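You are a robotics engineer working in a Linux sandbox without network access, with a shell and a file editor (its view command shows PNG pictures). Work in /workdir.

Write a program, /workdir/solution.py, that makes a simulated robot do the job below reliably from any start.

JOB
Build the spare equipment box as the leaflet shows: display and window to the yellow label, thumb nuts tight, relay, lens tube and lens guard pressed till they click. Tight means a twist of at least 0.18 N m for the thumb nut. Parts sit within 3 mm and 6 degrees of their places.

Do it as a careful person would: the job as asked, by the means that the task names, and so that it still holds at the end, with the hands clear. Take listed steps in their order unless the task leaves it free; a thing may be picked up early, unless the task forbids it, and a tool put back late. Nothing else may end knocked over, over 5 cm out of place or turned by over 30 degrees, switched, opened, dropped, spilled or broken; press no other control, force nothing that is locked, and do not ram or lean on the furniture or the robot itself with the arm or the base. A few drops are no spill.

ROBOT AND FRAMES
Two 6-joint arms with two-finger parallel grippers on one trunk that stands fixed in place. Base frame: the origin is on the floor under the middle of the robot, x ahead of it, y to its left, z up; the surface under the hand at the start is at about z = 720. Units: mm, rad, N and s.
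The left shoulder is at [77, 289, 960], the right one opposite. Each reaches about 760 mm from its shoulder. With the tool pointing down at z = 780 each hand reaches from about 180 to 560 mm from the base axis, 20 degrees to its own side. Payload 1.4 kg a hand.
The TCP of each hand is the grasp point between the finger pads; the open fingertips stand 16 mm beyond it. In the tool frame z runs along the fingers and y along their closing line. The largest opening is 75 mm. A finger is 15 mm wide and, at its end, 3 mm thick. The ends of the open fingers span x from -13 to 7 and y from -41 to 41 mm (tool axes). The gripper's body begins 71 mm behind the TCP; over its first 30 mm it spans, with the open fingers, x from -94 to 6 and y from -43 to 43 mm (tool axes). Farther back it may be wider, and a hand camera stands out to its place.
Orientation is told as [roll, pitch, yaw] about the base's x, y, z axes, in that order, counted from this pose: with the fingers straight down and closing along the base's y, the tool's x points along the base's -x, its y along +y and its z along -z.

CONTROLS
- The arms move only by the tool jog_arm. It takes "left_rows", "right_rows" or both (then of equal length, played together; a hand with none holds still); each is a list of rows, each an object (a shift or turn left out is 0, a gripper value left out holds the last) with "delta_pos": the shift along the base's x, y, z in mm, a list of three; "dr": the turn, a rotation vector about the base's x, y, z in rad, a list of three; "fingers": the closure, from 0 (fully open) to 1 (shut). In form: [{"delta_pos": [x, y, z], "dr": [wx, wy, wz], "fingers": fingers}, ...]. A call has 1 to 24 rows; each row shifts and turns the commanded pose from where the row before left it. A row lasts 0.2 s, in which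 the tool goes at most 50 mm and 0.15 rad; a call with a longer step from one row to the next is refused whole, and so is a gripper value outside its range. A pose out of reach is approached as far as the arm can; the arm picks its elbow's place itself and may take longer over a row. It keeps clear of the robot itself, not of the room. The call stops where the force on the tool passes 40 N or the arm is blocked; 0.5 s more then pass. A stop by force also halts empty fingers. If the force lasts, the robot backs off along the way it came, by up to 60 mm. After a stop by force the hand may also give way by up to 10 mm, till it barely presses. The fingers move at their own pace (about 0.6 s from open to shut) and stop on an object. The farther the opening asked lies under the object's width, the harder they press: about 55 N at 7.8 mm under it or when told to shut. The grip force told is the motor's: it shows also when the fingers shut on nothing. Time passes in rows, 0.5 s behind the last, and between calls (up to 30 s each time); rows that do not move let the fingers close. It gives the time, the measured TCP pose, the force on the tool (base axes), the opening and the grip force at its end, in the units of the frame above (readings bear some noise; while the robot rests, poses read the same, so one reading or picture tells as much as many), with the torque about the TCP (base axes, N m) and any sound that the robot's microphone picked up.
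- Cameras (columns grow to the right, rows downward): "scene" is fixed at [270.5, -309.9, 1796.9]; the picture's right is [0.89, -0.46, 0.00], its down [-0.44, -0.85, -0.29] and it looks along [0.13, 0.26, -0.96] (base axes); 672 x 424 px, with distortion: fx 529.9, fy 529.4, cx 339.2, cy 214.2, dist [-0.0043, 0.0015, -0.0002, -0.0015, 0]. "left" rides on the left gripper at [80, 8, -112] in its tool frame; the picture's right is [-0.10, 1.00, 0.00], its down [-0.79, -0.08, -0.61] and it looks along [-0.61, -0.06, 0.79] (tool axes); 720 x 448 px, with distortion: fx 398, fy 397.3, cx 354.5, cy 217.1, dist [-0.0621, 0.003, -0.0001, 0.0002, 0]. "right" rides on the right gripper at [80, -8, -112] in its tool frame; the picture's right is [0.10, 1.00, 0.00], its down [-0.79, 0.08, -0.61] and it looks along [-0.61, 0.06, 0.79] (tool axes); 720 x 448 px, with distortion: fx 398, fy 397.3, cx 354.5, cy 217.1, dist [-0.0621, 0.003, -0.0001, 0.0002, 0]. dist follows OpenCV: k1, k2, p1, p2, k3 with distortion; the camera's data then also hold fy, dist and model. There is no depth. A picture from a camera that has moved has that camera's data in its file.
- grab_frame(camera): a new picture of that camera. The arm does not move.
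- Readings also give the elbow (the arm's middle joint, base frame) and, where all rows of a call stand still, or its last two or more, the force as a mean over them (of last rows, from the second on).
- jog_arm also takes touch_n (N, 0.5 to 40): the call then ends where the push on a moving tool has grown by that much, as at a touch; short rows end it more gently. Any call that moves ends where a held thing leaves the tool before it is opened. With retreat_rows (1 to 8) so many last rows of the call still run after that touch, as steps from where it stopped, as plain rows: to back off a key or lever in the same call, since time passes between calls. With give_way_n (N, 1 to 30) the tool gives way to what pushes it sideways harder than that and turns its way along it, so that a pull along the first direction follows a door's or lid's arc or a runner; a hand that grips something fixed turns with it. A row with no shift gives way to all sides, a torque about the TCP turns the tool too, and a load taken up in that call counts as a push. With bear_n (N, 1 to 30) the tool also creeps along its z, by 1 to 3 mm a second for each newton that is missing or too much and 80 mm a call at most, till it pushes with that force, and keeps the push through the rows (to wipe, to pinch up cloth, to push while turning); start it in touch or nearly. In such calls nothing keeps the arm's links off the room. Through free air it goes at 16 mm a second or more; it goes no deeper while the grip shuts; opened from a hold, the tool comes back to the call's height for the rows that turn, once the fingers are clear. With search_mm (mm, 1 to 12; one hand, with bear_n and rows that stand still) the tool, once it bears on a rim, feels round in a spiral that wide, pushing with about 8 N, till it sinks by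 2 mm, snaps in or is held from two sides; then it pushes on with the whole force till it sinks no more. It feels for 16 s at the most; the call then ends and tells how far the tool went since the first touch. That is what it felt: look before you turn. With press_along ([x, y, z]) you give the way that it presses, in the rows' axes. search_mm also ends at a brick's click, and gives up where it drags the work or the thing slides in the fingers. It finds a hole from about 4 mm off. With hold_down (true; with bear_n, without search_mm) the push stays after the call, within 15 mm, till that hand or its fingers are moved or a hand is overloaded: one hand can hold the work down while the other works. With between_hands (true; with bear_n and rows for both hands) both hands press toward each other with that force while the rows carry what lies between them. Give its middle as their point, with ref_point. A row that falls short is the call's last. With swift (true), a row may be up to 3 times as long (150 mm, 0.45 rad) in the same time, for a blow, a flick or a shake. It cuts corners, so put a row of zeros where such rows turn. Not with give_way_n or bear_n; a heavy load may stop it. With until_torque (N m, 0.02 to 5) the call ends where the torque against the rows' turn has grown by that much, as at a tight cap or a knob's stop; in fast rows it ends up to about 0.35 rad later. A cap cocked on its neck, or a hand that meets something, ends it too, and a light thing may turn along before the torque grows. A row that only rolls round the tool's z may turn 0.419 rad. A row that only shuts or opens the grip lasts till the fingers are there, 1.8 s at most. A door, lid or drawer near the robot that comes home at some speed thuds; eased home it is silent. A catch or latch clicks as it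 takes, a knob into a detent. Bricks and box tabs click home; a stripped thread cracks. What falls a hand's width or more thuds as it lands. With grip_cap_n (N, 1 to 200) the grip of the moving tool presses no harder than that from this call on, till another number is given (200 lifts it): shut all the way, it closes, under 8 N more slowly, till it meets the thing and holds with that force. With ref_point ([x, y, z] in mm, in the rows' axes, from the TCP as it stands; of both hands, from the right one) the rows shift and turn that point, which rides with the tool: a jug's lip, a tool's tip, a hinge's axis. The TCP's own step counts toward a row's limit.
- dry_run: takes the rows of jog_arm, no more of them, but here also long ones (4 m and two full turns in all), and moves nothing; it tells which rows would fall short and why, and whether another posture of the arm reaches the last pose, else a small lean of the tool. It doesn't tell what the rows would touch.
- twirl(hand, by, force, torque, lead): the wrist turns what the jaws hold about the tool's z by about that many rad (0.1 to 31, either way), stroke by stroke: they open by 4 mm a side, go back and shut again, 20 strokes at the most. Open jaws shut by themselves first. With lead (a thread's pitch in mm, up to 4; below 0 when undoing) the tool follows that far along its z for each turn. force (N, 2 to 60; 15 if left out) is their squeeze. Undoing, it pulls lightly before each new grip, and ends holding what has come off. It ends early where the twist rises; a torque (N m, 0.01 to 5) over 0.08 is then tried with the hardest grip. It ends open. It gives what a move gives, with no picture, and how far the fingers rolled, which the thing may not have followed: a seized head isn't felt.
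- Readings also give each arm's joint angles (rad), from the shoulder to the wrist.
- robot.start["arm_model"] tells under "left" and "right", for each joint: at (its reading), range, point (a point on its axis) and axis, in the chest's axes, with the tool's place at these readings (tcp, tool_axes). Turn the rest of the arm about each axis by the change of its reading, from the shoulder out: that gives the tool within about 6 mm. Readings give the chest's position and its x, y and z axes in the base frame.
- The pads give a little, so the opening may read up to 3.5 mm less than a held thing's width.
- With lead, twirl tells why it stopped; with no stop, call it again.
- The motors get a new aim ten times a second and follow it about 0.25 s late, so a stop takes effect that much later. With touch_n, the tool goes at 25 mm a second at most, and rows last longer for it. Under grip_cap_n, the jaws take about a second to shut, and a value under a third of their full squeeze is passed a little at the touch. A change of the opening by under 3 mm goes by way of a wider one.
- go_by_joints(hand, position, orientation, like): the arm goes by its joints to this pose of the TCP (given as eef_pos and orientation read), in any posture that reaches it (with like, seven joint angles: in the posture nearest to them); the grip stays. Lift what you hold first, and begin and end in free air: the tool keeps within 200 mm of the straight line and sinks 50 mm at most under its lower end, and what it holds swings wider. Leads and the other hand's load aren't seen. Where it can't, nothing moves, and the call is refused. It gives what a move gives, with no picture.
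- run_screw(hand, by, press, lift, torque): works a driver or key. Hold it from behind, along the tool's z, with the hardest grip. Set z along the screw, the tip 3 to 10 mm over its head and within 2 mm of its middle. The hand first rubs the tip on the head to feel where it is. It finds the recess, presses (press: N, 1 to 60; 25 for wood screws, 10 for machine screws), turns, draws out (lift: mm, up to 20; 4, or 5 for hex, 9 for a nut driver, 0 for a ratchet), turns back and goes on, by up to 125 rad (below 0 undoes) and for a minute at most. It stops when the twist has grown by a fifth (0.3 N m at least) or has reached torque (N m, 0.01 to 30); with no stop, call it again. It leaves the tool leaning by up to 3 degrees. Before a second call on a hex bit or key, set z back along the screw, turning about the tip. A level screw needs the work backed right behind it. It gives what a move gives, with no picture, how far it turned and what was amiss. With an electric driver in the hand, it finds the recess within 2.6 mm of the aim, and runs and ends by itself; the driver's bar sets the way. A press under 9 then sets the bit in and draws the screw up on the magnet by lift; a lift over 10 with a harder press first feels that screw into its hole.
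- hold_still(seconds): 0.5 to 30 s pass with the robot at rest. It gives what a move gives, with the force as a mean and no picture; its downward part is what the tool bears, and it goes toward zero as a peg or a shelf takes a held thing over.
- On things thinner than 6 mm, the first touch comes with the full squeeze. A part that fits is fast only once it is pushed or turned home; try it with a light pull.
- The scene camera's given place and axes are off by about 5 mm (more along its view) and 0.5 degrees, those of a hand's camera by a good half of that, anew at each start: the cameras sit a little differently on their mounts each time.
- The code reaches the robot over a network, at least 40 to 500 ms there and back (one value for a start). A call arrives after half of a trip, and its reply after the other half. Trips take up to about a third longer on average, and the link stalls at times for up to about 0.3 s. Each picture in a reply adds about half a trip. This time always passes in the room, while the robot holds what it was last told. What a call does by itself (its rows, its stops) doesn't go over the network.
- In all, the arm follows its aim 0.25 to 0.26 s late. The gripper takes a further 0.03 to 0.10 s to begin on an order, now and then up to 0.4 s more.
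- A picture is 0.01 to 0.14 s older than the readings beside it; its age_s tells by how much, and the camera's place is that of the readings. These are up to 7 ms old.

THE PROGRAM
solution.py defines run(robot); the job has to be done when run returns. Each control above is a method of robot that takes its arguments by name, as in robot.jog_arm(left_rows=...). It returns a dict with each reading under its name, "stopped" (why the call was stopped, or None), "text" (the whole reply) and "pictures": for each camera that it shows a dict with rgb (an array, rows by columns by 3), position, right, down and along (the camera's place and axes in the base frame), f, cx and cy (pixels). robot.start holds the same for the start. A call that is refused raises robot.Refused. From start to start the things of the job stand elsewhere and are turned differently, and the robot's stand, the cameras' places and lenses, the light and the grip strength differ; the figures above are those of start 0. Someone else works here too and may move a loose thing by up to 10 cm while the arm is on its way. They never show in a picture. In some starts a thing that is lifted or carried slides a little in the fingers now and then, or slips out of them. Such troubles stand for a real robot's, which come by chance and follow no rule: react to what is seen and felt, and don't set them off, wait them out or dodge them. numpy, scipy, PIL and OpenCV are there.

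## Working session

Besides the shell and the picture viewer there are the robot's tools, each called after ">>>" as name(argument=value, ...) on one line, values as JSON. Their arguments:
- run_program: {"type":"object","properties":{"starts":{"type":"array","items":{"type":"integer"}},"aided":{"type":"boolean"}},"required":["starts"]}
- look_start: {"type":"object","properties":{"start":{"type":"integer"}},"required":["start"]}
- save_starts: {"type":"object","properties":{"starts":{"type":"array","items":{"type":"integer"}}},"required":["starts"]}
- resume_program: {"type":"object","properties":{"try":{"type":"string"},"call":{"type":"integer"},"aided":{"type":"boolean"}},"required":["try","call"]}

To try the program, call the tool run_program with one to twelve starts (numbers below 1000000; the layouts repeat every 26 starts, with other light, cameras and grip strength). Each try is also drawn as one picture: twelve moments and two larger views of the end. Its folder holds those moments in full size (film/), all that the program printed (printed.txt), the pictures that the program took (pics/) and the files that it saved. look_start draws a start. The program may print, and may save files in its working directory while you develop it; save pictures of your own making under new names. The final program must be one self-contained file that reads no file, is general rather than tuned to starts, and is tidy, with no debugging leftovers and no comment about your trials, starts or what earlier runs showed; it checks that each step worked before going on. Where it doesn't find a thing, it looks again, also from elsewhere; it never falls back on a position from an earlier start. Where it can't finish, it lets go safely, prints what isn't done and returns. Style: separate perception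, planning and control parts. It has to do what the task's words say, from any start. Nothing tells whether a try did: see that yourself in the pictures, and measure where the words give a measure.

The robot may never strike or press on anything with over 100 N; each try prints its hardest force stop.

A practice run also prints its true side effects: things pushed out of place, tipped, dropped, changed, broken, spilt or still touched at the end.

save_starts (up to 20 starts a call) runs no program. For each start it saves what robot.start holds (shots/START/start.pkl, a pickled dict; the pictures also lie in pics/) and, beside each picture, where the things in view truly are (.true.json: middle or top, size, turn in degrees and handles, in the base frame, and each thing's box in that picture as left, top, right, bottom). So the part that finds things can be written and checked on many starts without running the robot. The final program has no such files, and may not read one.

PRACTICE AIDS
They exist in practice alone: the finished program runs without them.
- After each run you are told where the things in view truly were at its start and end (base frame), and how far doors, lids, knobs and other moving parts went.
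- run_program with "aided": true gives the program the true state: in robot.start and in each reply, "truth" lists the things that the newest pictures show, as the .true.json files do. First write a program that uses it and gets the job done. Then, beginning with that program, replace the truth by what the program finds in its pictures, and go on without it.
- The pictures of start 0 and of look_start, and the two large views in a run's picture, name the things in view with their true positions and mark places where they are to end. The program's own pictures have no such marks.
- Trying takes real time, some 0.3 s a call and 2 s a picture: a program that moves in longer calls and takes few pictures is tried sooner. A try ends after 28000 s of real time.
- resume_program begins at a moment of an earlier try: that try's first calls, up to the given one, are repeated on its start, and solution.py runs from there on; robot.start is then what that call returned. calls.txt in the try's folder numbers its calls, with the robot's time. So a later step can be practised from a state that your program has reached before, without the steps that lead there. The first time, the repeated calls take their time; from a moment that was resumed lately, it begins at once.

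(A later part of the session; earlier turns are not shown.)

```bash
cd /workdir && cat src/e_fit.py src/f_belief.py
```

```text
# ======================================================================================
# Perception: fitting shapes to edges
# ======================================================================================

DIRECTIONS = 8
EDGE_STAGES = {"rough": (5, (2.5, 2, 1.5, 1.2, 1, 0.8)), "fine": (2.5, (1, 0.8, 0.7, 0.7))}


def mask_gripper(picture, mount, margin=3):
    """Marks what the hand's own fingers and body cover. mount: the camera in the tool's frame."""
    free = np.ones_like(picture.free)
    body = np.array([(x, y, z) for x in (8, -94) for y in (-45, 45) for z in (-74, -85)], float)
    rack = np.array([(x, y, z) for x in (8, -94) for y in (-38, 38) for z in (-64, -75)], float)
    for piece in [*finger_pieces(picture.opening), body, rack]:
        corners = picture.pixels(mount.inv()(piece))
        cv2.fillConvexPoly(free, cv2.convexHull(np.round(corners).astype(np.int32)), 0)
    free[[0, -1]] = free[:, [0, -1]] = 0
    picture.free = cv2.erode(free, np.ones((2 * margin + 1,) * 2, np.uint8))


def edge_layers(rgb, free):
    """For each of some directions, how clearly an edge with that normal shows at each pixel (0 to 255)."""
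    image = cv2.GaussianBlur(rgb.astype(np.float32), (0, 0), 0.8)
    gx, gy = cv2.Sobel(image, -1, 1, 0, scale=1 / 8), cv2.Sobel(image, -1, 0, 1, scale=1 / 8)
    third = np.full((1, 3), 1 / 3)
    xx, xy, yy = (cv2.transform(a * b, third) for a, b in ((gx, gx), (gx, gy), (gy, gy)))
    floor = (1.0 + 0.012 * cv2.transform(image, third) + 0.5 * cv2.blur(np.sqrt(xx + yy), (15, 15))) ** 2
    for a in np.arange(DIRECTIONS, dtype=np.float32) * np.float32(np.pi / DIRECTIONS):
        across = xx * np.cos(a) ** 2 + xy * np.sin(2 * a) + yy * np.sin(a) ** 2
        clear = np.maximum(5 * across - 4 * (xx + yy), 0)
        yield (255 * clear / (clear + floor)).astype(np.uint8) * free


def layer_of(normals):
    return np.round(np.arctan2(normals[..., 1], normals[..., 0]) / np.pi * DIRECTIONS).astype(int) % DIRECTIONS


def edge_maps(picture):
    """The picture's edge layers, once nearly sharp and once spread by some pixels."""
    if picture.maps is None:
        layers = list(edge_layers(picture.rgb, picture.free))
        picture.maps = [np.array([cv2.blur(cv2.dilate(m, np.ones((n, n), np.uint8)), (wide, wide)) for m in layers])
                        for n, wide in ((1, 3), (5, 5))]
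    return picture.maps


@dataclass
class Edges:
    """Edge points of placed shapes as one picture should show them."""
    points: np.ndarray
    pixels: np.ndarray
    normals: np.ndarray
    group: np.ndarray

    def __len__(self):
        return len(self.points)


def visible(picture, points, blockers):
    """Which points the picture shows, given the shapes that stand in the way."""
    eye, local = picture.pose.p, picture.pose.inv()(points)
    keep, rays = picture.shows(picture.pixels(local)) & (local[:, 2] > 30), unit(points - eye)
    for shape, pose in blockers:
        middle = pose(shape.middle) - eye
        near = keep & (middle @ middle - (rays @ middle) ** 2 < shape.reach ** 2)
        if near.any():
            back = pose.inv()
            keep[near] = ~shape.hides(back(eye), back(points[near]))
    return keep


def expected_edges(picture, placed, blockers=(), spacing=4.0):
    """placed and blockers are lists of (shape, pose); both hide edges, only the first gives some."""
    eye, points, ways, groups = picture.pose.p, [], [], []
    for number, (shape, pose) in enumerate(placed):
        local_eye = pose.inv()(eye)
        p, way, group = shape.edges(local_eye, spacing * norm(local_eye - shape.middle) / picture.focal[0])
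        points.append(pose(p))
        ways.append(way @ pose.R.T)
        groups.append(group + 1000 * number)
    points, ways, groups = np.vstack(points), np.vstack(ways), np.concatenate(groups)
    keep = visible(picture, points, [*placed, *blockers])
    points, pixels = points[keep], picture.project(points[keep])
    along = unit(picture.project(points + 0.3 * ways[keep]) - pixels)
    return Edges(points, pixels, along[:, ::-1] * (1, -1), groups[keep])


def pixel_rates(picture, points, centre):
    """How the pixels of points move with a twist of them about centre: an array n x 2 x 6."""
    base = picture.project(points)
    shift = np.stack([(picture.project(points + 0.05 * e) - base) / 0.05 for e in np.eye(3)], -1)
    return np.concatenate([shift, np.cross((points - centre)[:, None], shift)], -1)


def edge_support(picture, pixels, normals, slack):
    """The clearness (0 to 1) of edges at pixels (... x n x 2); with slack, within some pixels of them."""
    maps = edge_maps(picture)[int(slack)]
    u = np.clip(pixels[..., 0] + 0.5, 0, maps.shape[2] - 1).astype(np.int32)
    v = np.clip(pixels[..., 1] + 0.5, 0, maps.shape[1] - 1).astype(np.int32)
    return maps.ravel()[(layer_of(normals) * maps.shape[1] + v) * maps.shape[2] + u] / np.float32(255)


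def edge_candidates(picture, edges, reach, most=4):
    """Looks along each normal. Gives the offsets of the clearest steps in colour and their weights."""
    offsets = np.arange(-reach - 1.5, reach + 1.6, 0.5)
    normal = edges.normals[:, None, None]
    grid = (edges.pixels[:, None, None] + offsets[:, None, None] * normal
            + np.array([-1.2, 0, 1.2])[:, None] * normal[..., ::-1] * (1, -1))
    profile = picture.colours(grid).mean(2)
    step = np.sqrt(((profile[:, 3:] - profile[:, :-3]) ** 2).mean(2))
    step = (step[:, 1:] + step[:, :-1]) / 2
    floor = 2.5 + 0.03 * profile[:, 2:-2].mean(2)
    a, b, c = step[:, :-2], step[:, 1:-1], step[:, 2:]
    strongest = cv2.dilate(step, np.ones((1, 11), np.uint8))[:, 1:-1]
    weight = (b >= a) * (b > c) * b ** 2 / (b ** 2 + floor[:, 1:-1] ** 2) * np.minimum(1.6 * b / (strongest + 1e-6), 1) ** 2
    weight = weight * picture.shows(grid[:, 3:-3, 1])
    place = offsets[3:-3] + 0.25 * (a - c) / np.minimum(a - 2 * b + c, -1e-6)
    best = np.argsort(-weight, 1)[:, :most]
    weight = np.take_along_axis(weight, best, 1)
    return np.take_along_axis(place, best, 1) * (weight > 0), weight


def settle(rates, offsets, weights, start, widths, pull):
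    """Robust least squares for rates @ x = one of each row's offsets, with a unit prior about -pull."""
    x = start
    for width in widths:
        miss = offsets - (rates @ x)[:, None]
        share = weights * np.exp(-0.5 * (miss / width) ** 2)
        pick = share.argmax(1)[:, None]
        w = np.take_along_axis(share, pick, 1)[:, 0]
        target = np.take_along_axis(offsets, pick, 1)[:, 0]
        information = (rates.T * w) @ rates / max(width, 1.0) ** 2 + np.eye(len(x))
        x = np.linalg.solve(information, (rates.T * w) @ target / max(width, 1.0) ** 2 - pull)
    return x, agreement(rates @ x, offsets, weights, widths[-1]), information


def agreement(moved, offsets, weights, width):
    return (weights * np.exp(-0.5 * ((offsets - moved[:, None]) / width) ** 2)).max(1)


@dataclass
class Fit:
    """A shape's pose as seen, the share of its edges that show there, and their number."""
    pose: Pose
    score: float = 0.0
    count: int = 0

    @property
    def weight(self):
        return self.score * self.count / (self.count + 25)


def fit_shape(pictures, shape, pose, freedom, blockers=(), centre=None, search=True):
    """Moves a shape onto its edges in pictures whose cameras are known.

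    freedom (6 x k) holds the twists about centre that are one standard deviation each."""
    centre = pose(shape.middle) if centre is None else centre
    total, fit = np.zeros(freedom.shape[1]), Fit(pose)
    for stage in ("search", "rough", "fine", "fine")[0 if search else 1:]:
        views = [(p, expected_edges(p, [(shape, fit.pose)], blockers)) for p in pictures]
        views = [(p, e, pixel_rates(p, e.points, centre + freedom[:3] @ total) @ freedom) for p, e in views if len(e) > 5]
        if not views:
            return Fit(pose)
        if stage == "search":
            total = search_edges(*max(views, key=lambda view: len(view[1])))
        else:
            reach, widths = EDGE_STAGES[stage]
            across = np.vstack([(e.normals[:, :, None] * rates).sum(1) for _, e, rates in views])
            offsets, weights = map(np.vstack, zip(*[edge_candidates(p, e, reach) for p, e, _ in views]))
            step, share, _ = settle(across, offsets, weights, 0 * total, widths, total)
            total, fit.score, fit.count = total + step, float(share.mean()), len(share)
        fit.pose = pose.moved(freedom @ total, centre)
    return fit


def search_edges(picture, edges, rates):
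    """The best of many trial moves, drawn ever closer round the best ones so far."""
    draw = np.random.default_rng(0)
    some = draw.permutation(len(edges))[:160]
    pixels, normals, rates = edges.pixels[some], edges.normals[some], rates[some]
    _, wide, ways = np.linalg.svd(rates.reshape(2 * len(some), -1) / np.sqrt(len(some)), full_matrices=False)
    k = int(min((wide > 0.8).sum(), 6))
    if norm(wide[:k]) < 1.5:
        return np.zeros(rates.shape[2])
    wide, rates = wide[:k], (rates @ ways[:k].T).reshape(-1, k).T.astype(np.float32)
    trials = np.vstack([np.zeros(k), 1.3 * draw.normal(size=(int(np.clip(25 * norm(wide) ** 1.5, 150, 4000)), k))])
    for slack, radius in ((True, 3.0), (True, 1.5), (False, 0.8), (False, 0)):
        moved = pixels.astype(np.float32) + (trials.astype(np.float32) @ rates).reshape(len(trials), -1, 2)
        value = edge_support(picture, moved, normals, slack).mean(1) - 0.004 * (trials ** 2).sum(1)
        best = trials[np.argsort(-value)[:8]]
        trials = np.vstack([best, best.repeat(30, 0) + draw.normal(size=(240, k)) * np.minimum(radius / wide, 0.6)])
    return best[0] @ ways[:k]


def freedom_of(shift, turn):
    """Independent shifts (mm) and turns (degrees) about the base's axes, as standard deviations."""
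    sizes = np.concatenate([np.broadcast_to(shift, 3), np.radians(np.broadcast_to(turn, 3))])
    return np.diag(sizes)[:, sizes > 0]


# ======================================================================================
# Perception: what is believed about the hands and the parts
# ======================================================================================

COUNTS = {"bracket": 1, "damper": 4, "plate": 1, "gauge": 1, "relay": 1, "cell": 1, "drier": 1, "tube": 1,
          "sleeve": 4, "hood": 1, "nut": 4, "guard": 1}
# How the joints give under the arm's weight: the turn at a middle posture, and its change with the posture.
SAG, SAG_POSTURE = np.radians([0, 0.58, -0.27, 1.15, 0, 0]), np.array([0, 0.8, 1.1, 1.0, 0, 0])
SAG_RATE = np.array([0, 0.0042, -0.0033, -0.0088, -0.0125, 0])
# The readings are zeroed near this tool pose; that shifts and tips each arm's frame.
ZEROED_AT, FRAME_TWIST = (0.0, 390.0, 780.0), np.array([4.5, 0, 0.6, 0, -0.0143, 0])
OFFSET_SPREAD = np.radians([0.5, 0.45, 0.35, 2.2, 1.7, 2.2])
MOUNT_SPREAD = np.array([2.3, 2.0, 2.3, 0.004, 0.004, 0.01])
DRIFT_SPREAD = np.radians([0.13, 0.12, 0.15, 0.2, 0.12, 0.1])
STRETCHED_SPREAD = np.radians([0, 0.3, 0.5, 0.4, 0, 0])
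FRAME_SPREAD = np.array([0.8, 0.8, 1.0, 0.003, 0.006, 0.001])


@dataclass(eq=False)
class Thing:
    """One part. `where` is "lost", "table", "held" or "built"; `slot` points into the belief."""
    kind: str
    slot: slice
    z: float = TABLE_Z
    where: str = "lost"

    @property
    def shape(self):
        return SHAPES[self.kind]


class Belief:
    """A Kalman filter over each hand's errors and each part's place and turn.

    A hand has lasting joint offsets, a twist of its camera on the mount, a drift of the joints that
    changes with the posture, and a twist of the whole arm's frame."""

    def __init__(self):
        self.hands = {side: slice(24 * n, 24 * n + 24) for n, side in enumerate(SIDES)}
        kinds = [kind for kind, count in COUNTS.items() for _ in range(count)]
        self.things = [Thing(kind, slice(48 + 3 * n, 51 + 3 * n)) for n, kind in enumerate(kinds)]
        spread = np.concatenate([OFFSET_SPREAD, MOUNT_SPREAD, DRIFT_SPREAD, FRAME_SPREAD] * 2 + [np.ones(3 * len(kinds))])
        self.mean, root = 0 * spread, np.diag(spread)
        self.last_joints = {side: np.zeros(6) for side in SIDES}
        self.zeroed = {side: polar_tool(side, *ZEROED_AT) for side in SIDES}
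        for side, tool in self.zeroed.items():
            hand = self.hands[side]
            root[hand, hand][18:21, :6] = -joint_twists(side, inverse(side, tool), tool.p)[:3] * OFFSET_SPREAD
        self.cov = root @ root.T

    def errors(self, side):
        """The hand's joint offsets, mount twist, drift and frame twist."""
        return self.mean[self.hands[side]].reshape(4, 6)

    def offsets(self, side, joints):
        return SAG + SAG_RATE * (joints - SAG_POSTURE) + self.errors(side)[0] + self.errors(side)[2]

    def frame(self, side):
        return Pose().moved(FRAME_TWIST + self.errors(side)[3], self.zeroed[side].p)

    def mount(self, side):
        return MOUNTS[side].moved(self.errors(side)[1], MOUNTS[side].p)

    def true_tool(self, side, read, joints):
        return self.frame(side) @ forward(side, joints + self.offsets(side, joints)) @ forward(side, joints).inv() @ read

    def joints_at(self, side, tool):
        """The true joint angles and their readings when the hand truly has this pose, or None."""
        q = inverse(side, self.frame(side).inv() @ tool)
        return None if q is None else (q, q - self.offsets(side, q - self.offsets(side, q)))

    def aim(self, picture):
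        """Sets the picture's camera where it is believed to have been."""
        side = picture.side
        picture.tool = self.true_tool(side, picture.read, picture.joints)
        picture.pose = picture.tool @ self.mount(side)

    def of_kind(self, kind):
        return [thing for thing in self.things if thing.kind == kind]

    def standing(self):
        return [thing for thing in self.things if thing.where in ("table", "built")]

    def pose(self, thing):
        x, y, yaw = self.mean[thing.slot]
        return upright(x, y, thing.z, yaw)

    def placed(self, things):
        return [(thing.shape, self.pose(thing)) for thing in things]

    def put(self, thing, pose, where="table", shift=2.0, turn=1.5):
        """Starts a part afresh at a pose that is known to `shift` mm and `turn` degrees."""
        thing.z, thing.where = pose.p[2], where
        self.mean[thing.slot] = *pose.p[:2], pose.yaw
        self.cov[thing.slot] = self.cov[:, thing.slot] = 0
        self.cov[thing.slot, thing.slot] = np.diag([shift, shift, np.radians(turn)]) ** 2

    def loosen(self, things, shift, turn):
        """Allows that these parts have moved as one."""
        centre, rates = self.pose(things[0]).p, np.zeros((len(self.mean), 3))
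        for thing in things:
            x, y, _ = self.pose(thing).p - centre
            rates[thing.slot] = np.array([[1, 0, -y], [0, 1, x], [0, 0, 1]]) * (shift, shift, np.radians(turn))
        self.cov += rates @ rates.T

    def note_joints(self, side, joints):
        """The drift fades as the posture changes; the first joint's play changes at the least move."""
        change = np.abs(joints - self.last_joints[side])
        self.last_joints[side] = joints
        keep = np.full(6, np.exp(-change.sum() / 1.5 - 0.02))
        keep[0] = min(keep[0], max(1 - change[0] / 0.02, 0.6 * keep[0]))
        drift = np.arange(len(self.mean))[self.hands[side]][12:18]
        self.mean[drift] *= keep
        self.cov[drift] *= keep[:, None]
        self.cov[:, drift] *= keep
        spread = DRIFT_SPREAD + STRETCHED_SPREAD * np.clip((EASY_ELBOW + 0.15 - joints[2]) / 0.3, 0, 1)
        self.cov[drift, drift] += (1 - keep ** 2) * spread ** 2

    def shake(self, side, times):
        """Allows that the hand lies farther from where it is believed than it mostly does."""
        drift = np.arange(len(self.mean))[self.hands[side]][12:18]
        self.cov[drift, drift] += (times * DRIFT_SPREAD) ** 2

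    def camera_rates(self, picture):
        """How the camera's twist about its lens depends on the state: an array 6 x n."""
        side = picture.side
        joints = joint_twists(side, picture.joints + self.offsets(side, picture.joints), picture.pose.p)
        frame, rates = np.eye(6), np.zeros((6, len(self.mean)))
        frame[:3, 3:] = np.cross(np.eye(3), picture.pose.p - self.zeroed[side].p).T
        rates[:, self.hands[side]] = np.hstack([joints, np.kron(np.eye(2), picture.tool.R), joints, frame])
        return rates

    def edge_rates(self, picture, edges, things):
        """How the pixels of edges depend on the state: an array n x 2 x state."""
        rates = -pixel_rates(picture, edges.points, picture.pose.p) @ self.camera_rates(picture)
        for number, thing in enumerate(things):
            own = edges.group // 1000 == number
            rates[own, :, thing.slot] = pixel_rates(picture, edges.points[own], self.pose(thing).p)[..., [0, 1, 5]]
        return rates

    def observe(self, picture, blockers=(), ignored=()):
        """Fits all standing parts to the picture's edges. Gives each seen part's (score, edge count)."""
        self.aim(picture)
        things = [t for t in self.standing() if t not in ignored and in_view(picture, t.shape, self.pose(t))]
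        blockers = [*blockers, *self.placed([t for t in self.standing() if t not in things])]
        start, root = self.mean.copy(), np.linalg.cholesky(self.cov + 1e-12 * np.eye(len(self.cov)))
        size, scores, trusted = len(start), {}, np.ones(len(things))
        total = np.zeros(size + 3 * len(things))
        for stage in ("search", "rough", "fine", "fine") if things else ():
            edges = expected_edges(picture, self.placed(things), blockers)
            if len(edges) < 8:
                self.mean = start
                break
            rates, owner = self.edge_rates(picture, edges, things) @ root, edges.group // 1000
            if stage == "search":
                total[:size] = search_edges(picture, edges, rates)
            else:
                across = np.hstack([(edges.normals[:, :, None] * rates).sum(1), model_slack(edges, len(things))])
                reach, widths = EDGE_STAGES[stage]
                offsets, weights = edge_candidates(picture, edges, reach)
                total[size:] = 0
                step, share, information = settle(across, offsets, weights * trusted[owner, None], 0 * total, widths, total)
                total += step
                share = agreement(across @ step, offsets, weights, widths[-1])
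                scores = {t: (float(share[owner == n].mean()), int((owner == n).sum()))
                          for n, t in enumerate(things) if (owner == n).any()}
                trusted = np.array([np.clip((scores.get(t, (0,))[0] - 0.2) / 0.2, 0.001, 1) for t in things])
            self.mean = start + root @ total[:size]
            self.aim(picture)
        else:
            if things:
                self.cov = root @ np.linalg.inv(information)[:size, :size] @ root.T
        self.aim(picture)
        return scores


def model_slack(edges, count, pixels=0.3):
    """Lets each part's edges shift and swell a little in each picture, since no model is exact."""
    slack = np.zeros((len(edges), count, 3))
    for number in range(count):
        own = edges.group // 1000 == number
        if own.any():
            outward = unit(edges.pixels[own] - edges.pixels[own].mean(0))
            slack[own, number] = pixels * np.column_stack([edges.normals[own], (edges.normals[own] * outward).sum(1)])
    return slack.reshape(len(edges), -1)


def in_view(picture, shape, pose):
    middle = picture.pose.inv()(pose(shape.middle))
    if middle[2] < 30:
        return False
    margin = shape.reach / middle[2] * picture.focal[0]
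    pixel = picture.pixels(middle)
    return bool((pixel > -margin).all() and (pixel < np.array(picture.free.shape[::-1]) + margin).all())
```

```bash
cd /workdir && cat src/g_detect.py src/k_room.py src/m_drag.py
```

```text
# ======================================================================================
# Perception: finding parts by colour and outline
# ======================================================================================

# Colours are told against the table's: log(red / green), log(blue / green), log(brightness).
ANY = 9.0
TONES = {
    "black": ((-0.1, 0.35), (-0.1, 0.3), (-ANY, -0.95)),
    "charcoal": ((0.03, 0.35), (0.0, 0.25), (-ANY, -0.25)),
    "grey": ((0.0, 0.25), (0.02, 0.22), (-0.35, ANY)),
    "white": ((-0.02, 0.3), (-0.05, 0.22), (0.1, ANY)),
    "yellow": ((0.05, 0.55), (-ANY, -0.28), (-ANY, ANY)),
    "orange": ((0.5, 1.15), (-ANY, -0.18), (-ANY, ANY)),
    "red": ((0.55, ANY), (-0.3, 0.3), (-ANY, ANY)),
    "green": ((-ANY, -0.22), (-ANY, -0.22), (-ANY, ANY)),
    "slate": ((-0.32, -0.02), (0.14, 0.45), (-1.1, ANY)),
    "blue": ((-ANY, -0.3), (0.42, ANY), (-ANY, ANY)),
}
# Where each kind shows which colour: (colours, radius, height, on a side or on top, middle).
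PAINTS = {
    "damper": [("black", 9.9, 8, "side"), ("black charcoal grey", 6.7, 14.7, "top")],
    "sleeve": [("white", 5.2, 45.6, "top")],
    "nut": [("yellow", 8.5, 13.9, "top"), ("yellow", 12.4, 9, "side")],
    "guard": [("yellow", 8.5, 13.2, "top"), ("yellow", 12.9, 7, "side")],
    "cell": [("green", 6.8, 12, "side"), ("green", 6.8, 24, "side")],
    "drier": [("slate", 8.8, 17, "side"), ("white", 4, 32.8, "top")],
    "tube": [("red", 7.8, 13, "side"), ("red", 6.4, 23.8, "top")],
    "relay": [("orange", 6, 30.1, "top")],
    "gauge": [("grey white", 14, 35.4, "top"), ("red", 1.2, 41.5, "top")],
    "plate": [("blue", 12, 4.4, "top", GAUGE_SEAT)],
    "hood": [("grey white", 10, 49.6, "top", (40, 0)), ("grey white", 10, 49.6, "top", (-40, 0)),
             ("black charcoal", 3, 66.9, "top", (0, HOOD_HANDLE_Y))],
    "bracket": [("grey white", 28, 19.3, "top")],
}
# For the small kinds: the colours of the blob that gives one away, its radius and its height.
BLOBS = {"damper": ("black charcoal", 9, 9), "nut": ("yellow", 12, 10), "guard": ("yellow", 12, 9),
         "cell": ("green", 6.5, 17), "drier": ("slate", 5.5, 22), "tube": ("red", 7.5, 14),
         "relay": ("orange", 10, 17), "sleeve": (None, 7, 45.6)}
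# For the large kinds: the height of the face whose outline gives one away.
FACES = {"bracket": 19.3, "hood": 49.6, "plate": 4.4, "gauge": 35.4}


class Grid:
    """Square cells over a part of the table. Maps on it have a row for each y and a column for each x."""

    def __init__(self, low, high, cell=2.0):
        self.low, self.cell = np.array(low, float), cell
        self.size = tuple(int(n) for n in np.ceil((np.array(high) - self.low) / cell / 8) * 8)

    def place(self, column, row):
        return self.low + self.cell * np.stack([column, row], -1)

    def cells(self, points):
        return (points[..., :2] - self.low) / self.cell

    def points(self):
        return self.place(*np.meshgrid(*map(np.arange, self.size)))

    def pixels(self, picture, z):
        """Each cell's pixel at the level z, and whether the picture shows it."""
        coarse = self.place(*np.meshgrid(*[np.arange(-4.5, n + 8, 8) for n in self.size]))
        local = picture.pose.inv()(np.dstack([coarse, np.full(coarse.shape[:2], z)]))
        pixels = np.where(local[..., 2:] > 40, picture.pixels(local), -1e4).astype(np.float32)
        pixels = cv2.resize(pixels, None, fx=8, fy=8)[8:-8, 8:-8]
        return pixels, cv2.remap(picture.free, pixels, None, cv2.INTER_NEAREST)


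WORK_AREA = Grid((180, -720), (860, 520))


def table_colour(pictures):
    """The table's colour as one camera sees it."""
    points = Grid((260, -540), (700, 320), 16).points().reshape(-1, 2)
    points = np.column_stack([points, np.full(len(points), TABLE_Z)])
    return np.median(np.vstack([p.colours(p.project(points[visible(p, points, ())])) for p in pictures]), 0)


def tones_of(picture, rgb):
    r, g, b = np.moveaxis(np.log((rgb + np.float32(6)) / (picture.table + 6).astype(np.float32)), -1, 0)
    return r - g, b - g, (r + g + b) / 3


def likeness(tones, names):
    """How well tones match one of the named colours, from 0 to 1."""
    def one(name):
        inside = [np.minimum(tone - low, high - tone) / soft
                  for tone, (low, high), soft in zip(tones, TONES[name], (0.06, 0.06, 0.2))]
        return np.clip(np.minimum.reduce(inside) + 0.5, 0, 1)
    return np.maximum.reduce([one(name) for name in names.split()])


def paint_points(pose, eye, radius, z, face, middle=(0, 0)):
    away = pose.inv()(eye)
    a = np.arctan2(away[1], away[0]) + np.linspace(-1, 1, 9) * (0.7 if face == "side" else 2.8)
    return pose(np.column_stack([middle[0] + radius * np.cos(a), middle[1] + radius * np.sin(a), 0 * a + z]))


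def seen_tones(picture, points, blockers=()):
    return tones_of(picture, picture.colours(picture.project(points[visible(picture, points, blockers)])))


def colour_match(pictures, kind, pose, blockers=()):
    """How well the pictures show the kind's colours at this pose, from 0 to 1."""
    matches = []
    for names, *place in PAINTS[kind]:
        values = np.concatenate([likeness(seen_tones(p, paint_points(pose, p.pose.p, *place), blockers), names)
                                 for p in pictures])
        matches.append((values.sum() + 0.5) / (len(values) + 1))
    return float(np.mean(matches) + min(matches)) / 2


def ring_mean(image, cell, inner, outer):
    n = int(outer / cell + 1)
    radius = np.hypot(*np.mgrid[-n:n + 1, -n:n + 1]) * cell
    kernel = np.clip(np.minimum(outer - radius, radius - inner) / cell + 0.5, 0, 1)
    return cv2.filter2D(image, -1, (kernel / kernel.sum()).astype(np.float32))


def peaks(image, width, least, most):
    """Columns and rows of the highest local maxima."""
    rows, columns = np.nonzero((image >= cv2.dilate(image, np.ones((width, width), np.uint8))) & (image > least))
    order = np.argsort(-image[rows, columns])[:most]
    return columns[order], rows[order]


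def blob_guesses(picture, kind, grid):
    """Poses at which a small part's colour shows as a blob of about its size."""
    names, radius, z = BLOBS[kind]
    pixels, shown = grid.pixels(picture, TABLE_Z + z)
    tones = tones_of(picture, cv2.remap(picture.rgb, pixels, None, cv2.INTER_LINEAR))
    if names:
        cue = cv2.GaussianBlur(likeness(tones, names) * shown, (0, 0), 0.3 * radius / grid.cell)
        value = ring_mean(cue, grid.cell, -9, radius) - 1.2 * ring_mean(cue, grid.cell, 1.7 * radius, 2.2 * radius)
    else:
        hole, rim, outside = (ring_mean(tones[2], grid.cell, *r) for r in ((-9, 2), (4, 6.5), (8.5, 11)))
        value = 2 * (rim - np.maximum(hole, outside)) * (rim > -0.1)
    value *= shown * (np.linalg.norm(grid.points() - picture.pose.p[:2], axis=-1) < 1.8 * (picture.pose.p[2] - TABLE_Z))
    return [upright(*place) for place in grid.place(*peaks(value, 9, 0.25, COUNTS[kind] + 5))]


def face_guesses(pictures, kind, grid, most=6):
    """Poses at which the outline of a large part's face shows in the pictures taken together."""
    z, sums, weights = FACES[kind], 0.0, 0.4
    for picture in pictures:
        pixels, shown = grid.pixels(picture, TABLE_Z + z)
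        shown = cv2.erode(shown, np.ones((3, 3), np.uint8))
        layers = edge_layers(cv2.remap(picture.rgb, pixels, None, cv2.INTER_LINEAR, borderMode=cv2.BORDER_REPLICATE), shown)
        sums = sums + np.array([cv2.dilate(layer, np.ones((3, 3), np.uint8)) for layer in layers], np.float32)
        weights = weights + shown.astype(np.float32)
    layers = np.pad(sums / weights / 255, ((0, 0), (64, 64), (64, 64)))
    points, ways, _ = SHAPES[kind].edges(1e4 * UP, 9.0)
    face = np.abs(points[:, 2] - z) < 0.1
    yaws = np.linspace(-np.pi, np.pi, 2 * int(SHAPES[kind].reach * 0.6), endpoint=False)
    best, best_yaw = np.zeros(grid.size[::-1], np.float32), np.zeros(grid.size[::-1])
    for yaw in yaws:
        shifts = np.round(points[face] @ rot_z(yaw).T / grid.cell).astype(int) + 64
        value = np.zeros_like(best)
        for (column, row, _), layer in zip(shifts, layer_of(ways[face] @ rot_z(yaw + np.pi / 2).T)):
            value += layers[layer, row:row + grid.size[1], column:column + grid.size[0]]
        best_yaw[value > best] = yaw
        best = np.maximum(best, value)
    columns, rows = peaks(cv2.blur(best, (3, 3)), 11, 0.15 * face.sum(), most)
    return [upright(*place, yaw=yaw) for place, yaw in zip(grid.place(columns, rows), best_yaw[rows, columns])]


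def yaws_to_try(kind):
    return np.arange(4) * np.pi / 4 if kind == "relay" else (0, np.pi) if kind in ("plate", "hood") else (0,)


def check_guess(pictures, kind, guess, blockers=(), shift=3.0):
    """Fits a part near a guess. The fit's score also counts its colours."""
    shape = SHAPES[kind]
    pictures = [p for p in pictures if in_view(p, shape, guess)]
    freedom = freedom_of((shift, shift, 0), (0, 0, 15 if kind == "relay" else 3 if kind in FACES else 0))
    fits = [fit_shape(pictures, shape, guess @ Pose(R=rot_z(yaw)), freedom, blockers) for yaw in yaws_to_try(kind)]
    fit = max(fits, key=lambda f: f.score)
    if fit.count:
        fit.score *= colour_match(pictures, kind, fit.pose, blockers)
    return fit


def find(pictures, kind, grid=WORK_AREA, blockers=()):
    """All places that look like a part of this kind, the likeliest first."""
    if kind in FACES:
        guesses = face_guesses(pictures, kind, grid)
    else:
        guesses = [guess for picture in pictures for guess in blob_guesses(picture, kind, grid)]
        guesses = [g for n, g in enumerate(guesses) if all(norm(g.p - other.p) > 5 for other in guesses[:n])]
    fits = sorted((check_guess(pictures, kind, guess, blockers) for guess in guesses), key=lambda fit: -fit.weight)
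    return [f for n, f in enumerate(fits) if f.count and all(norm(f.pose.p - other.pose.p) > 10 for other in fits[:n])]


# ======================================================================================
# Planning: free space
# ======================================================================================

FLOOR = Grid((20, -800), (900, 760), 1.0)
FIXED = "fixed"
ROBOT_BODY = [Box((-100, -425, 0), (170, 425, 155)), Cylinder(70, 0, 300, 60, 300), Cylinder(70, 0, 300, 60, -300)]
# Clearances: level, upright.
FINGER_MARGIN, BODY_MARGIN, TRAVEL_MARGIN = (2, 1.4), (7, 5), (16, 14)


def disc(radius):
    return cv2.getStructuringElement(cv2.MORPH_ELLIPSE, (2 * int(radius) + 1,) * 2)


def floor_cells(points):
    """Rows and columns on the floor's grid."""
    cells = np.clip(np.round(FLOOR.cells(points)).astype(int), 0, np.array(FLOOR.size) - 1)
    return cells[..., 1], cells[..., 0]


def paint_hull(image, corners, value, grow=0):
    outline = cv2.convexHull(np.round(FLOOR.cells(corners) * 16).astype(np.int32))
    cv2.fillConvexPoly(image, outline, value, shift=4)
    if grow:
        cv2.polylines(image, [outline], True, value, 2 * grow, shift=4)


class Clutter:
    """What is not part of the job: how high it stands over the table, and where the table is bare."""

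    def __init__(self, heights, bare):
        self.bare = bare
        for solid in ROBOT_BODY:
            paint_hull(heights, solid.corners(), solid.corners()[:, 2].max())
        self.heights = {level: cv2.dilate(heights, disc(level)) for level, _ in (FINGER_MARGIN, BODY_MARGIN, TRAVEL_MARGIN)}

    def rim(self):
        """Points along the outline of all that stands on the table."""
        outlines = cv2.findContours((self.heights[FINGER_MARGIN[0]] > 0).astype(np.uint8), cv2.RETR_LIST, cv2.CHAIN_APPROX_NONE)[0]
        places = FLOOR.place(*np.vstack([np.zeros((1, 2))] + [outline[::8, 0] for outline in outlines]).T)
        return np.column_stack([places, np.full(len(places), TABLE_Z)])


class Room:
    """Height maps of the table with parts on it. What clears them also clears them from straight above."""

    def __init__(self, clutter, poses):
        self.clutter = clutter
        hulls = [(pose(hull), thing) for thing, pose in poses.items() for hull in thing.shape.hulls]
        hulls.sort(key=lambda entry: entry[0][:, 2].max())
        self.owners = [FIXED] + [thing for _, thing in hulls]
        self.tops = np.array([TABLE_Z] + [corners[:, 2].max() for corners, _ in hulls])
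        self.maps = {level: np.zeros(FLOOR.size[::-1], np.uint8) for level in clutter.heights}
        for (level, image), (number, (corners, _)) in itertools.product(self.maps.items(), enumerate(hulls, 1)):
            paint_hull(image, corners, number, level)

    def blockers(self, points, margin):
        """The parts that come within the margin of these points; FIXED stands for all else."""
        level, gap = margin
        cells, low = floor_cells(points), points[:, 2] - gap
        numbers = self.maps[level][cells]
        found = {self.owners[n] for n in np.unique(numbers[low < self.tops[numbers]])}
        return found | ({FIXED} if (low < TABLE_Z + self.clutter.heights[level][cells]).any() else set())

    def hand_blockers(self, side, tool, opening):
        return self.blockers(tool(finger_points(opening)), FINGER_MARGIN) | self.blockers(tool(body_points(side)), BODY_MARGIN)

    def clearance(self, reserved=()):
        """For each cell, the distance to the nearest part, clutter, table edge or reserved hull."""
        free = (self.clutter.bare & (self.maps[FINGER_MARGIN[0]] == 0)).astype(np.uint8)
        for corners in reserved:
            paint_hull(free, corners, 0)
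        return cv2.distanceTransform(free, cv2.DIST_L2, 5)


@functools.cache
def one_finger():
    points = []
    for z in np.concatenate([np.arange(FINGER_TIP, -20, -3), np.arange(-20, -66, -5)]):
        far, thick = (np.interp(-z, -FINGER[:, 0], FINGER[:, n]) for n in (1, 2))
        step = 3.5 if z > -20 else 6
        points += [(x, y, z) for x in np.linspace(far, FINGER_FRONT, int((FINGER_FRONT - far) / step) + 2)
                   for y in np.linspace(0, thick, int(thick / step) + 2)]
    return np.array(points)


def finger_points(opening):
    finger = one_finger() + (0, opening / 2, 0)
    return np.vstack([finger, finger * (1, -1, 1)])


@functools.cache
def body_points(side):
    """Points on the gripper's body, the wrist, the camera's stalk and the camera."""
    x, y, _ = MOUNTS[side].p
    cube = MOUNTS[side](Box((-10, -10, -20), (10, 10, 0)).skin(10))
    boxes = Box((-94, -45, -101), (6, 45, -68)), Box((-84, -40, -205), (-4, 40, -101)), Box((0, y - 8, -140), (x, y + 8, -120))
    return np.vstack([cube, *(box.skin(12) for box in boxes)])


def hand_touches(side, tool, opening, shape, pose):
    """Whether the open hand comes too near to this one shape."""
    local = pose.inv() @ tool
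    return (shape.distance(local(finger_points(opening))).min() < 1.2
            or shape.distance(local(body_points(side))).min() < 6)


# ======================================================================================
# Planning: paths
# ======================================================================================

def joints_for(belief, side, tool):
    """The joint readings at which the hand truly has this pose, or None if it can't."""
    found = belief.joints_at(side, tool)
    return found[1] if found and all(map(within_limits, found)) else None


def between(a, b, share):
    return Pose(a.p + share * (b.p - a.p), rot_of(share * vector_of(b.R @ a.R.T)) @ a.R)


def lifted(belief, side, tool, level):
    """The pose raised to at least this level and drawn in until the arm reaches it with no less ease."""
    bearing, _ = polar_of(side, tool.p)
    found = belief.joints_at(side, tool)
    elbow = min(EASY_ELBOW, found[1][2] - 0.03) if found else EASY_ELBOW
    for back in range(0, 200, 10):
        raised = tool.raised(max(level - tool.p[2], 0)).shifted(rot_z(bearing) @ (-back, 0, 0))
        joints = joints_for(belief, side, raised)
        if joints is not None and joints[2] > elbow:
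            return raised
    return None


def viewpoints(belief, point, distance=330.0):
    """Sides and tool poses from which a point on the table shows well above the fingers, the best first."""
    found = []
    for side, roll in itertools.product(SIDES, (0.0, 0.9, -0.9)):
        for tilt in np.arange(-0.15, 0.7, 0.075)[np.r_[2, 1, 0, 3:12]]:
            axes = tool_axes(polar_of(side, point)[0] + roll, tilt)
            tool = Pose(point - axes @ (MOUNTS[side].p + distance * rot_y(-0.45)[:, 2]), axes)
            joints = joints_for(belief, side, tool)
            if joints is not None and joints[2] > EASY_ELBOW and tool.p[0] > 215 and tool.p[2] > TABLE_Z + 150:
                found.append((abs(tilt) + 0.1 * abs(roll), side, tool))
                break
    return [entry[1:] for entry in sorted(found, key=lambda entry: entry[0])]


def plan_route(belief, room, side, start, goal, opening, load=()):
    """The lowest clear way across: the poses over start and goal between which the joints turn evenly.

    load holds the corners of what is carried, in the tool's frame."""
    cloud = np.vstack([finger_points(opening)[::3], body_points(side)[::2], np.reshape(load, (-1, 3))])
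    for level in np.arange(max(start.p[2], goal.p[2]) - 60, 1080, 15):
        ends = [lifted(belief, side, tool, level) for tool in (start, goal)]
        if None in ends:
            break
        a, b = (belief.joints_at(side, tool)[0] for tool in ends)
        across = (belief.frame(side) @ forward(side, q) for q in np.linspace(a, b, int(np.abs(b - a).max() / 0.03) + 2))
        slanted = [between(tool, end, share) for tool, end in zip((start, goal), ends)
                   for share in (0.25, 0.5, 0.75) if norm(tool.p[:2] - end.p[:2]) > 1]
        if not (any(room.blockers(tool(cloud), TRAVEL_MARGIN) for tool in across)
                or any(room.blockers(tool(cloud), FINGER_MARGIN) for tool in slanted)):
            return ends
    return None


# ======================================================================================
# Planning: drawing the bracket within reach
# ======================================================================================

UPRIGHT_REACH = 462.0
FRICTION_RADIUS = 72.0
DRAG_GRID = Grid((260, -420), (580, 420), 16).points().reshape(-1, 2)


@dataclass
class Drag:
    """A straight pull at one stud: the bracket's poses and the grips on the way, and the parts in the way."""
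    poses: list
    grips: list
    blockers: set
    cost: float

    def swept(self):
        corners = [pose(SHAPES["bracket"].hulls[0] * (1.2, 1.35, 1)) for pose in self.poses]
        return [np.vstack(pair) for pair in zip(corners, corners[1:])]


def dragged(pose, stud, target, steps):
    """The bracket's poses while a stud is pulled straight to target; its middle trails behind."""
    arm = pose.R @ (*stud, 0)
    start = (pose.p + arm)[:2]
    way, shares = target - start, np.linspace(0, 1, steps)
    course, length = np.arctan2(way[1], way[0]), norm(arm)
    lag = wrap(np.arctan2(arm[1], arm[0]) - course)
    lags = 2 * np.arctan(np.tan(lag / 2) * np.exp(-shares * norm(way) * length / (FRICTION_RADIUS ** 2 + length ** 2)))
    middles = start + np.outer(shares, way) - length * np.column_stack([np.cos(course + lags), np.sin(course + lags)])
    return [upright(x, y, pose.p[2], pose.yaw + a - lag) for (x, y), a in zip(middles, lags)] if abs(lag) < 1.7 else []


def site_cost(pose, parts, spare=0.0):
    """For each part, about how many extra moves it takes with the bracket here, and the cost of studs out of reach.

    parts holds each part's place and radius."""
    studs = pose([(x, y, 0) for x, y in STUDS])[:, :2]
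    bases = np.array([ARM_BASE[side][:2] for side in SIDES])
    beyond = np.linalg.norm(studs[:, None] - bases, axis=-1).max(0) - UPRIGHT_REACH + spare
    able = beyond <= max(beyond.min(), 0)
    distance = np.linalg.norm(parts[:, None, :2] - bases[able], axis=-1).min(1)
    moves = np.where(distance < 490, 0, np.where(distance < 620, 1, np.where(parts[:, 2] > 60, 5, 1.5)))
    return moves, (50 + beyond.min() if beyond.min() > 0 else 0) + 2 * (not able.all())


def sweep_blockers(poses, points, owners):
    """The owners of the points that the bracket comes nearer to than it is, and nearer than is safe."""
    base, hit = SHAPES["bracket"].solids[0], np.zeros(len(points), bool)
    gaps = [base.distance(pose.inv()(points) * (1, 1, 0) + 10 * UP) for pose in poses]
    for pose, gap in zip(poses, gaps):
        hit |= gap < np.minimum(4 + 0.2 * norm(pose.p - poses[0].p), 18).clip(max=gaps[0] - 1)
    return set(owners[hit])


def drag_grips(belief, room, bracket, hold, poses):
    """The best grips, all with one tilt, that keep a stud in hand along these poses."""
    def grip(side, tilt, pose, turn, rise=90.0):
        heading = polar_of(side, pose((*hold.at, 0)))[0] + turn
        return make_grip(belief, room, bracket, pose, side, hold, heading, tilt, PICK_GAPS[:1], rise)

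    def best_turn(side, tilt, pose):
        grips = {turn: grip(side, tilt, pose, turn) for turn in HEADINGS[2:-2]}
        return min((turn for turn in grips if grips[turn]), key=lambda turn: grips[turn].cost, default=None)

    for tilt, side in itertools.product(TILTS[:8], sorted(SIDES, key=lambda side: polar_of(side, poses[0].p)[1])):
        first = best_turn(side, tilt, poses[0])
        last = None if first is None else best_turn(side, tilt, poses[-1])
        if last is not None:
            grips = [grip(side, tilt, pose, turn, 0.0) for pose, turn in zip(poses, np.linspace(first, last, len(poses)))]
            if all(grips) and grips[0].cost < 3 * tilt + 1.5 + 10 * len(grips[0].blockers):
                return grips
    return None


def plan_drag(belief, room, bracket):
    """The pull that saves the most work, or None if the bracket is best left where it is."""
    loose = [thing for thing in belief.standing() if thing.where == "table" and thing is not bracket]
    parts = np.array([(*belief.pose(thing).p[:2], thing.shape.radius) for thing in loose]).reshape(-1, 3)
    outlines = [belief.pose(thing)(thing.shape.edges(1e4 * UP, 8.0)[0]) for thing in loose] + [room.clutter.rim()]
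    owners = np.repeat(np.array(loose + [FIXED], object), [len(outline) for outline in outlines])
    points, pose = np.vstack(outlines), belief.pose(bracket)
    pulls = []
    for hold, target in itertools.product(HOLDS["bracket"], DRAG_GRID - (40, 0)):
        ends = dragged(pose, hold.at, target, 2)
        if ends and (room.clutter.bare[floor_cells(ends[1](0.85 * bracket.shape.hulls[0]))]).all():
            moves, cost = site_cost(ends[1], parts, spare=10.0)
            pulls.append((cost + 1.5 + norm(ends[1].p - pose.p) / 200, moves, hold, target))
    pulls.sort(key=lambda pull: pull[0] + pull[1].sum())
    moves, cost = site_cost(pose, parts)
    drags = [Drag([], [], set(), cost + moves.sum())]
    for cost, moves, hold, target in pulls:
        if cost + moves.sum() > drags[-1].cost:
            break
        poses = dragged(pose, hold.at, target, int(norm(target - pose((*hold.at, 0))[:2]) / 20) + 2)
        blockers = sweep_blockers(poses, points, owners)
        cost += sum(max(n, 1.2 if thing.shape.radius < 60 else 4) if thing in blockers else n for thing, n in zip(loose, moves))
        grips = FIXED not in blockers and cost < drags[-1].cost - 0.3 and drag_grips(belief, room, bracket, hold, poses)
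        if grips:
            drags.append(Drag(poses, grips, blockers.union(*(grip.blockers for grip in grips)), cost))
    return drags[-1] if drags[-1].poses else None
```

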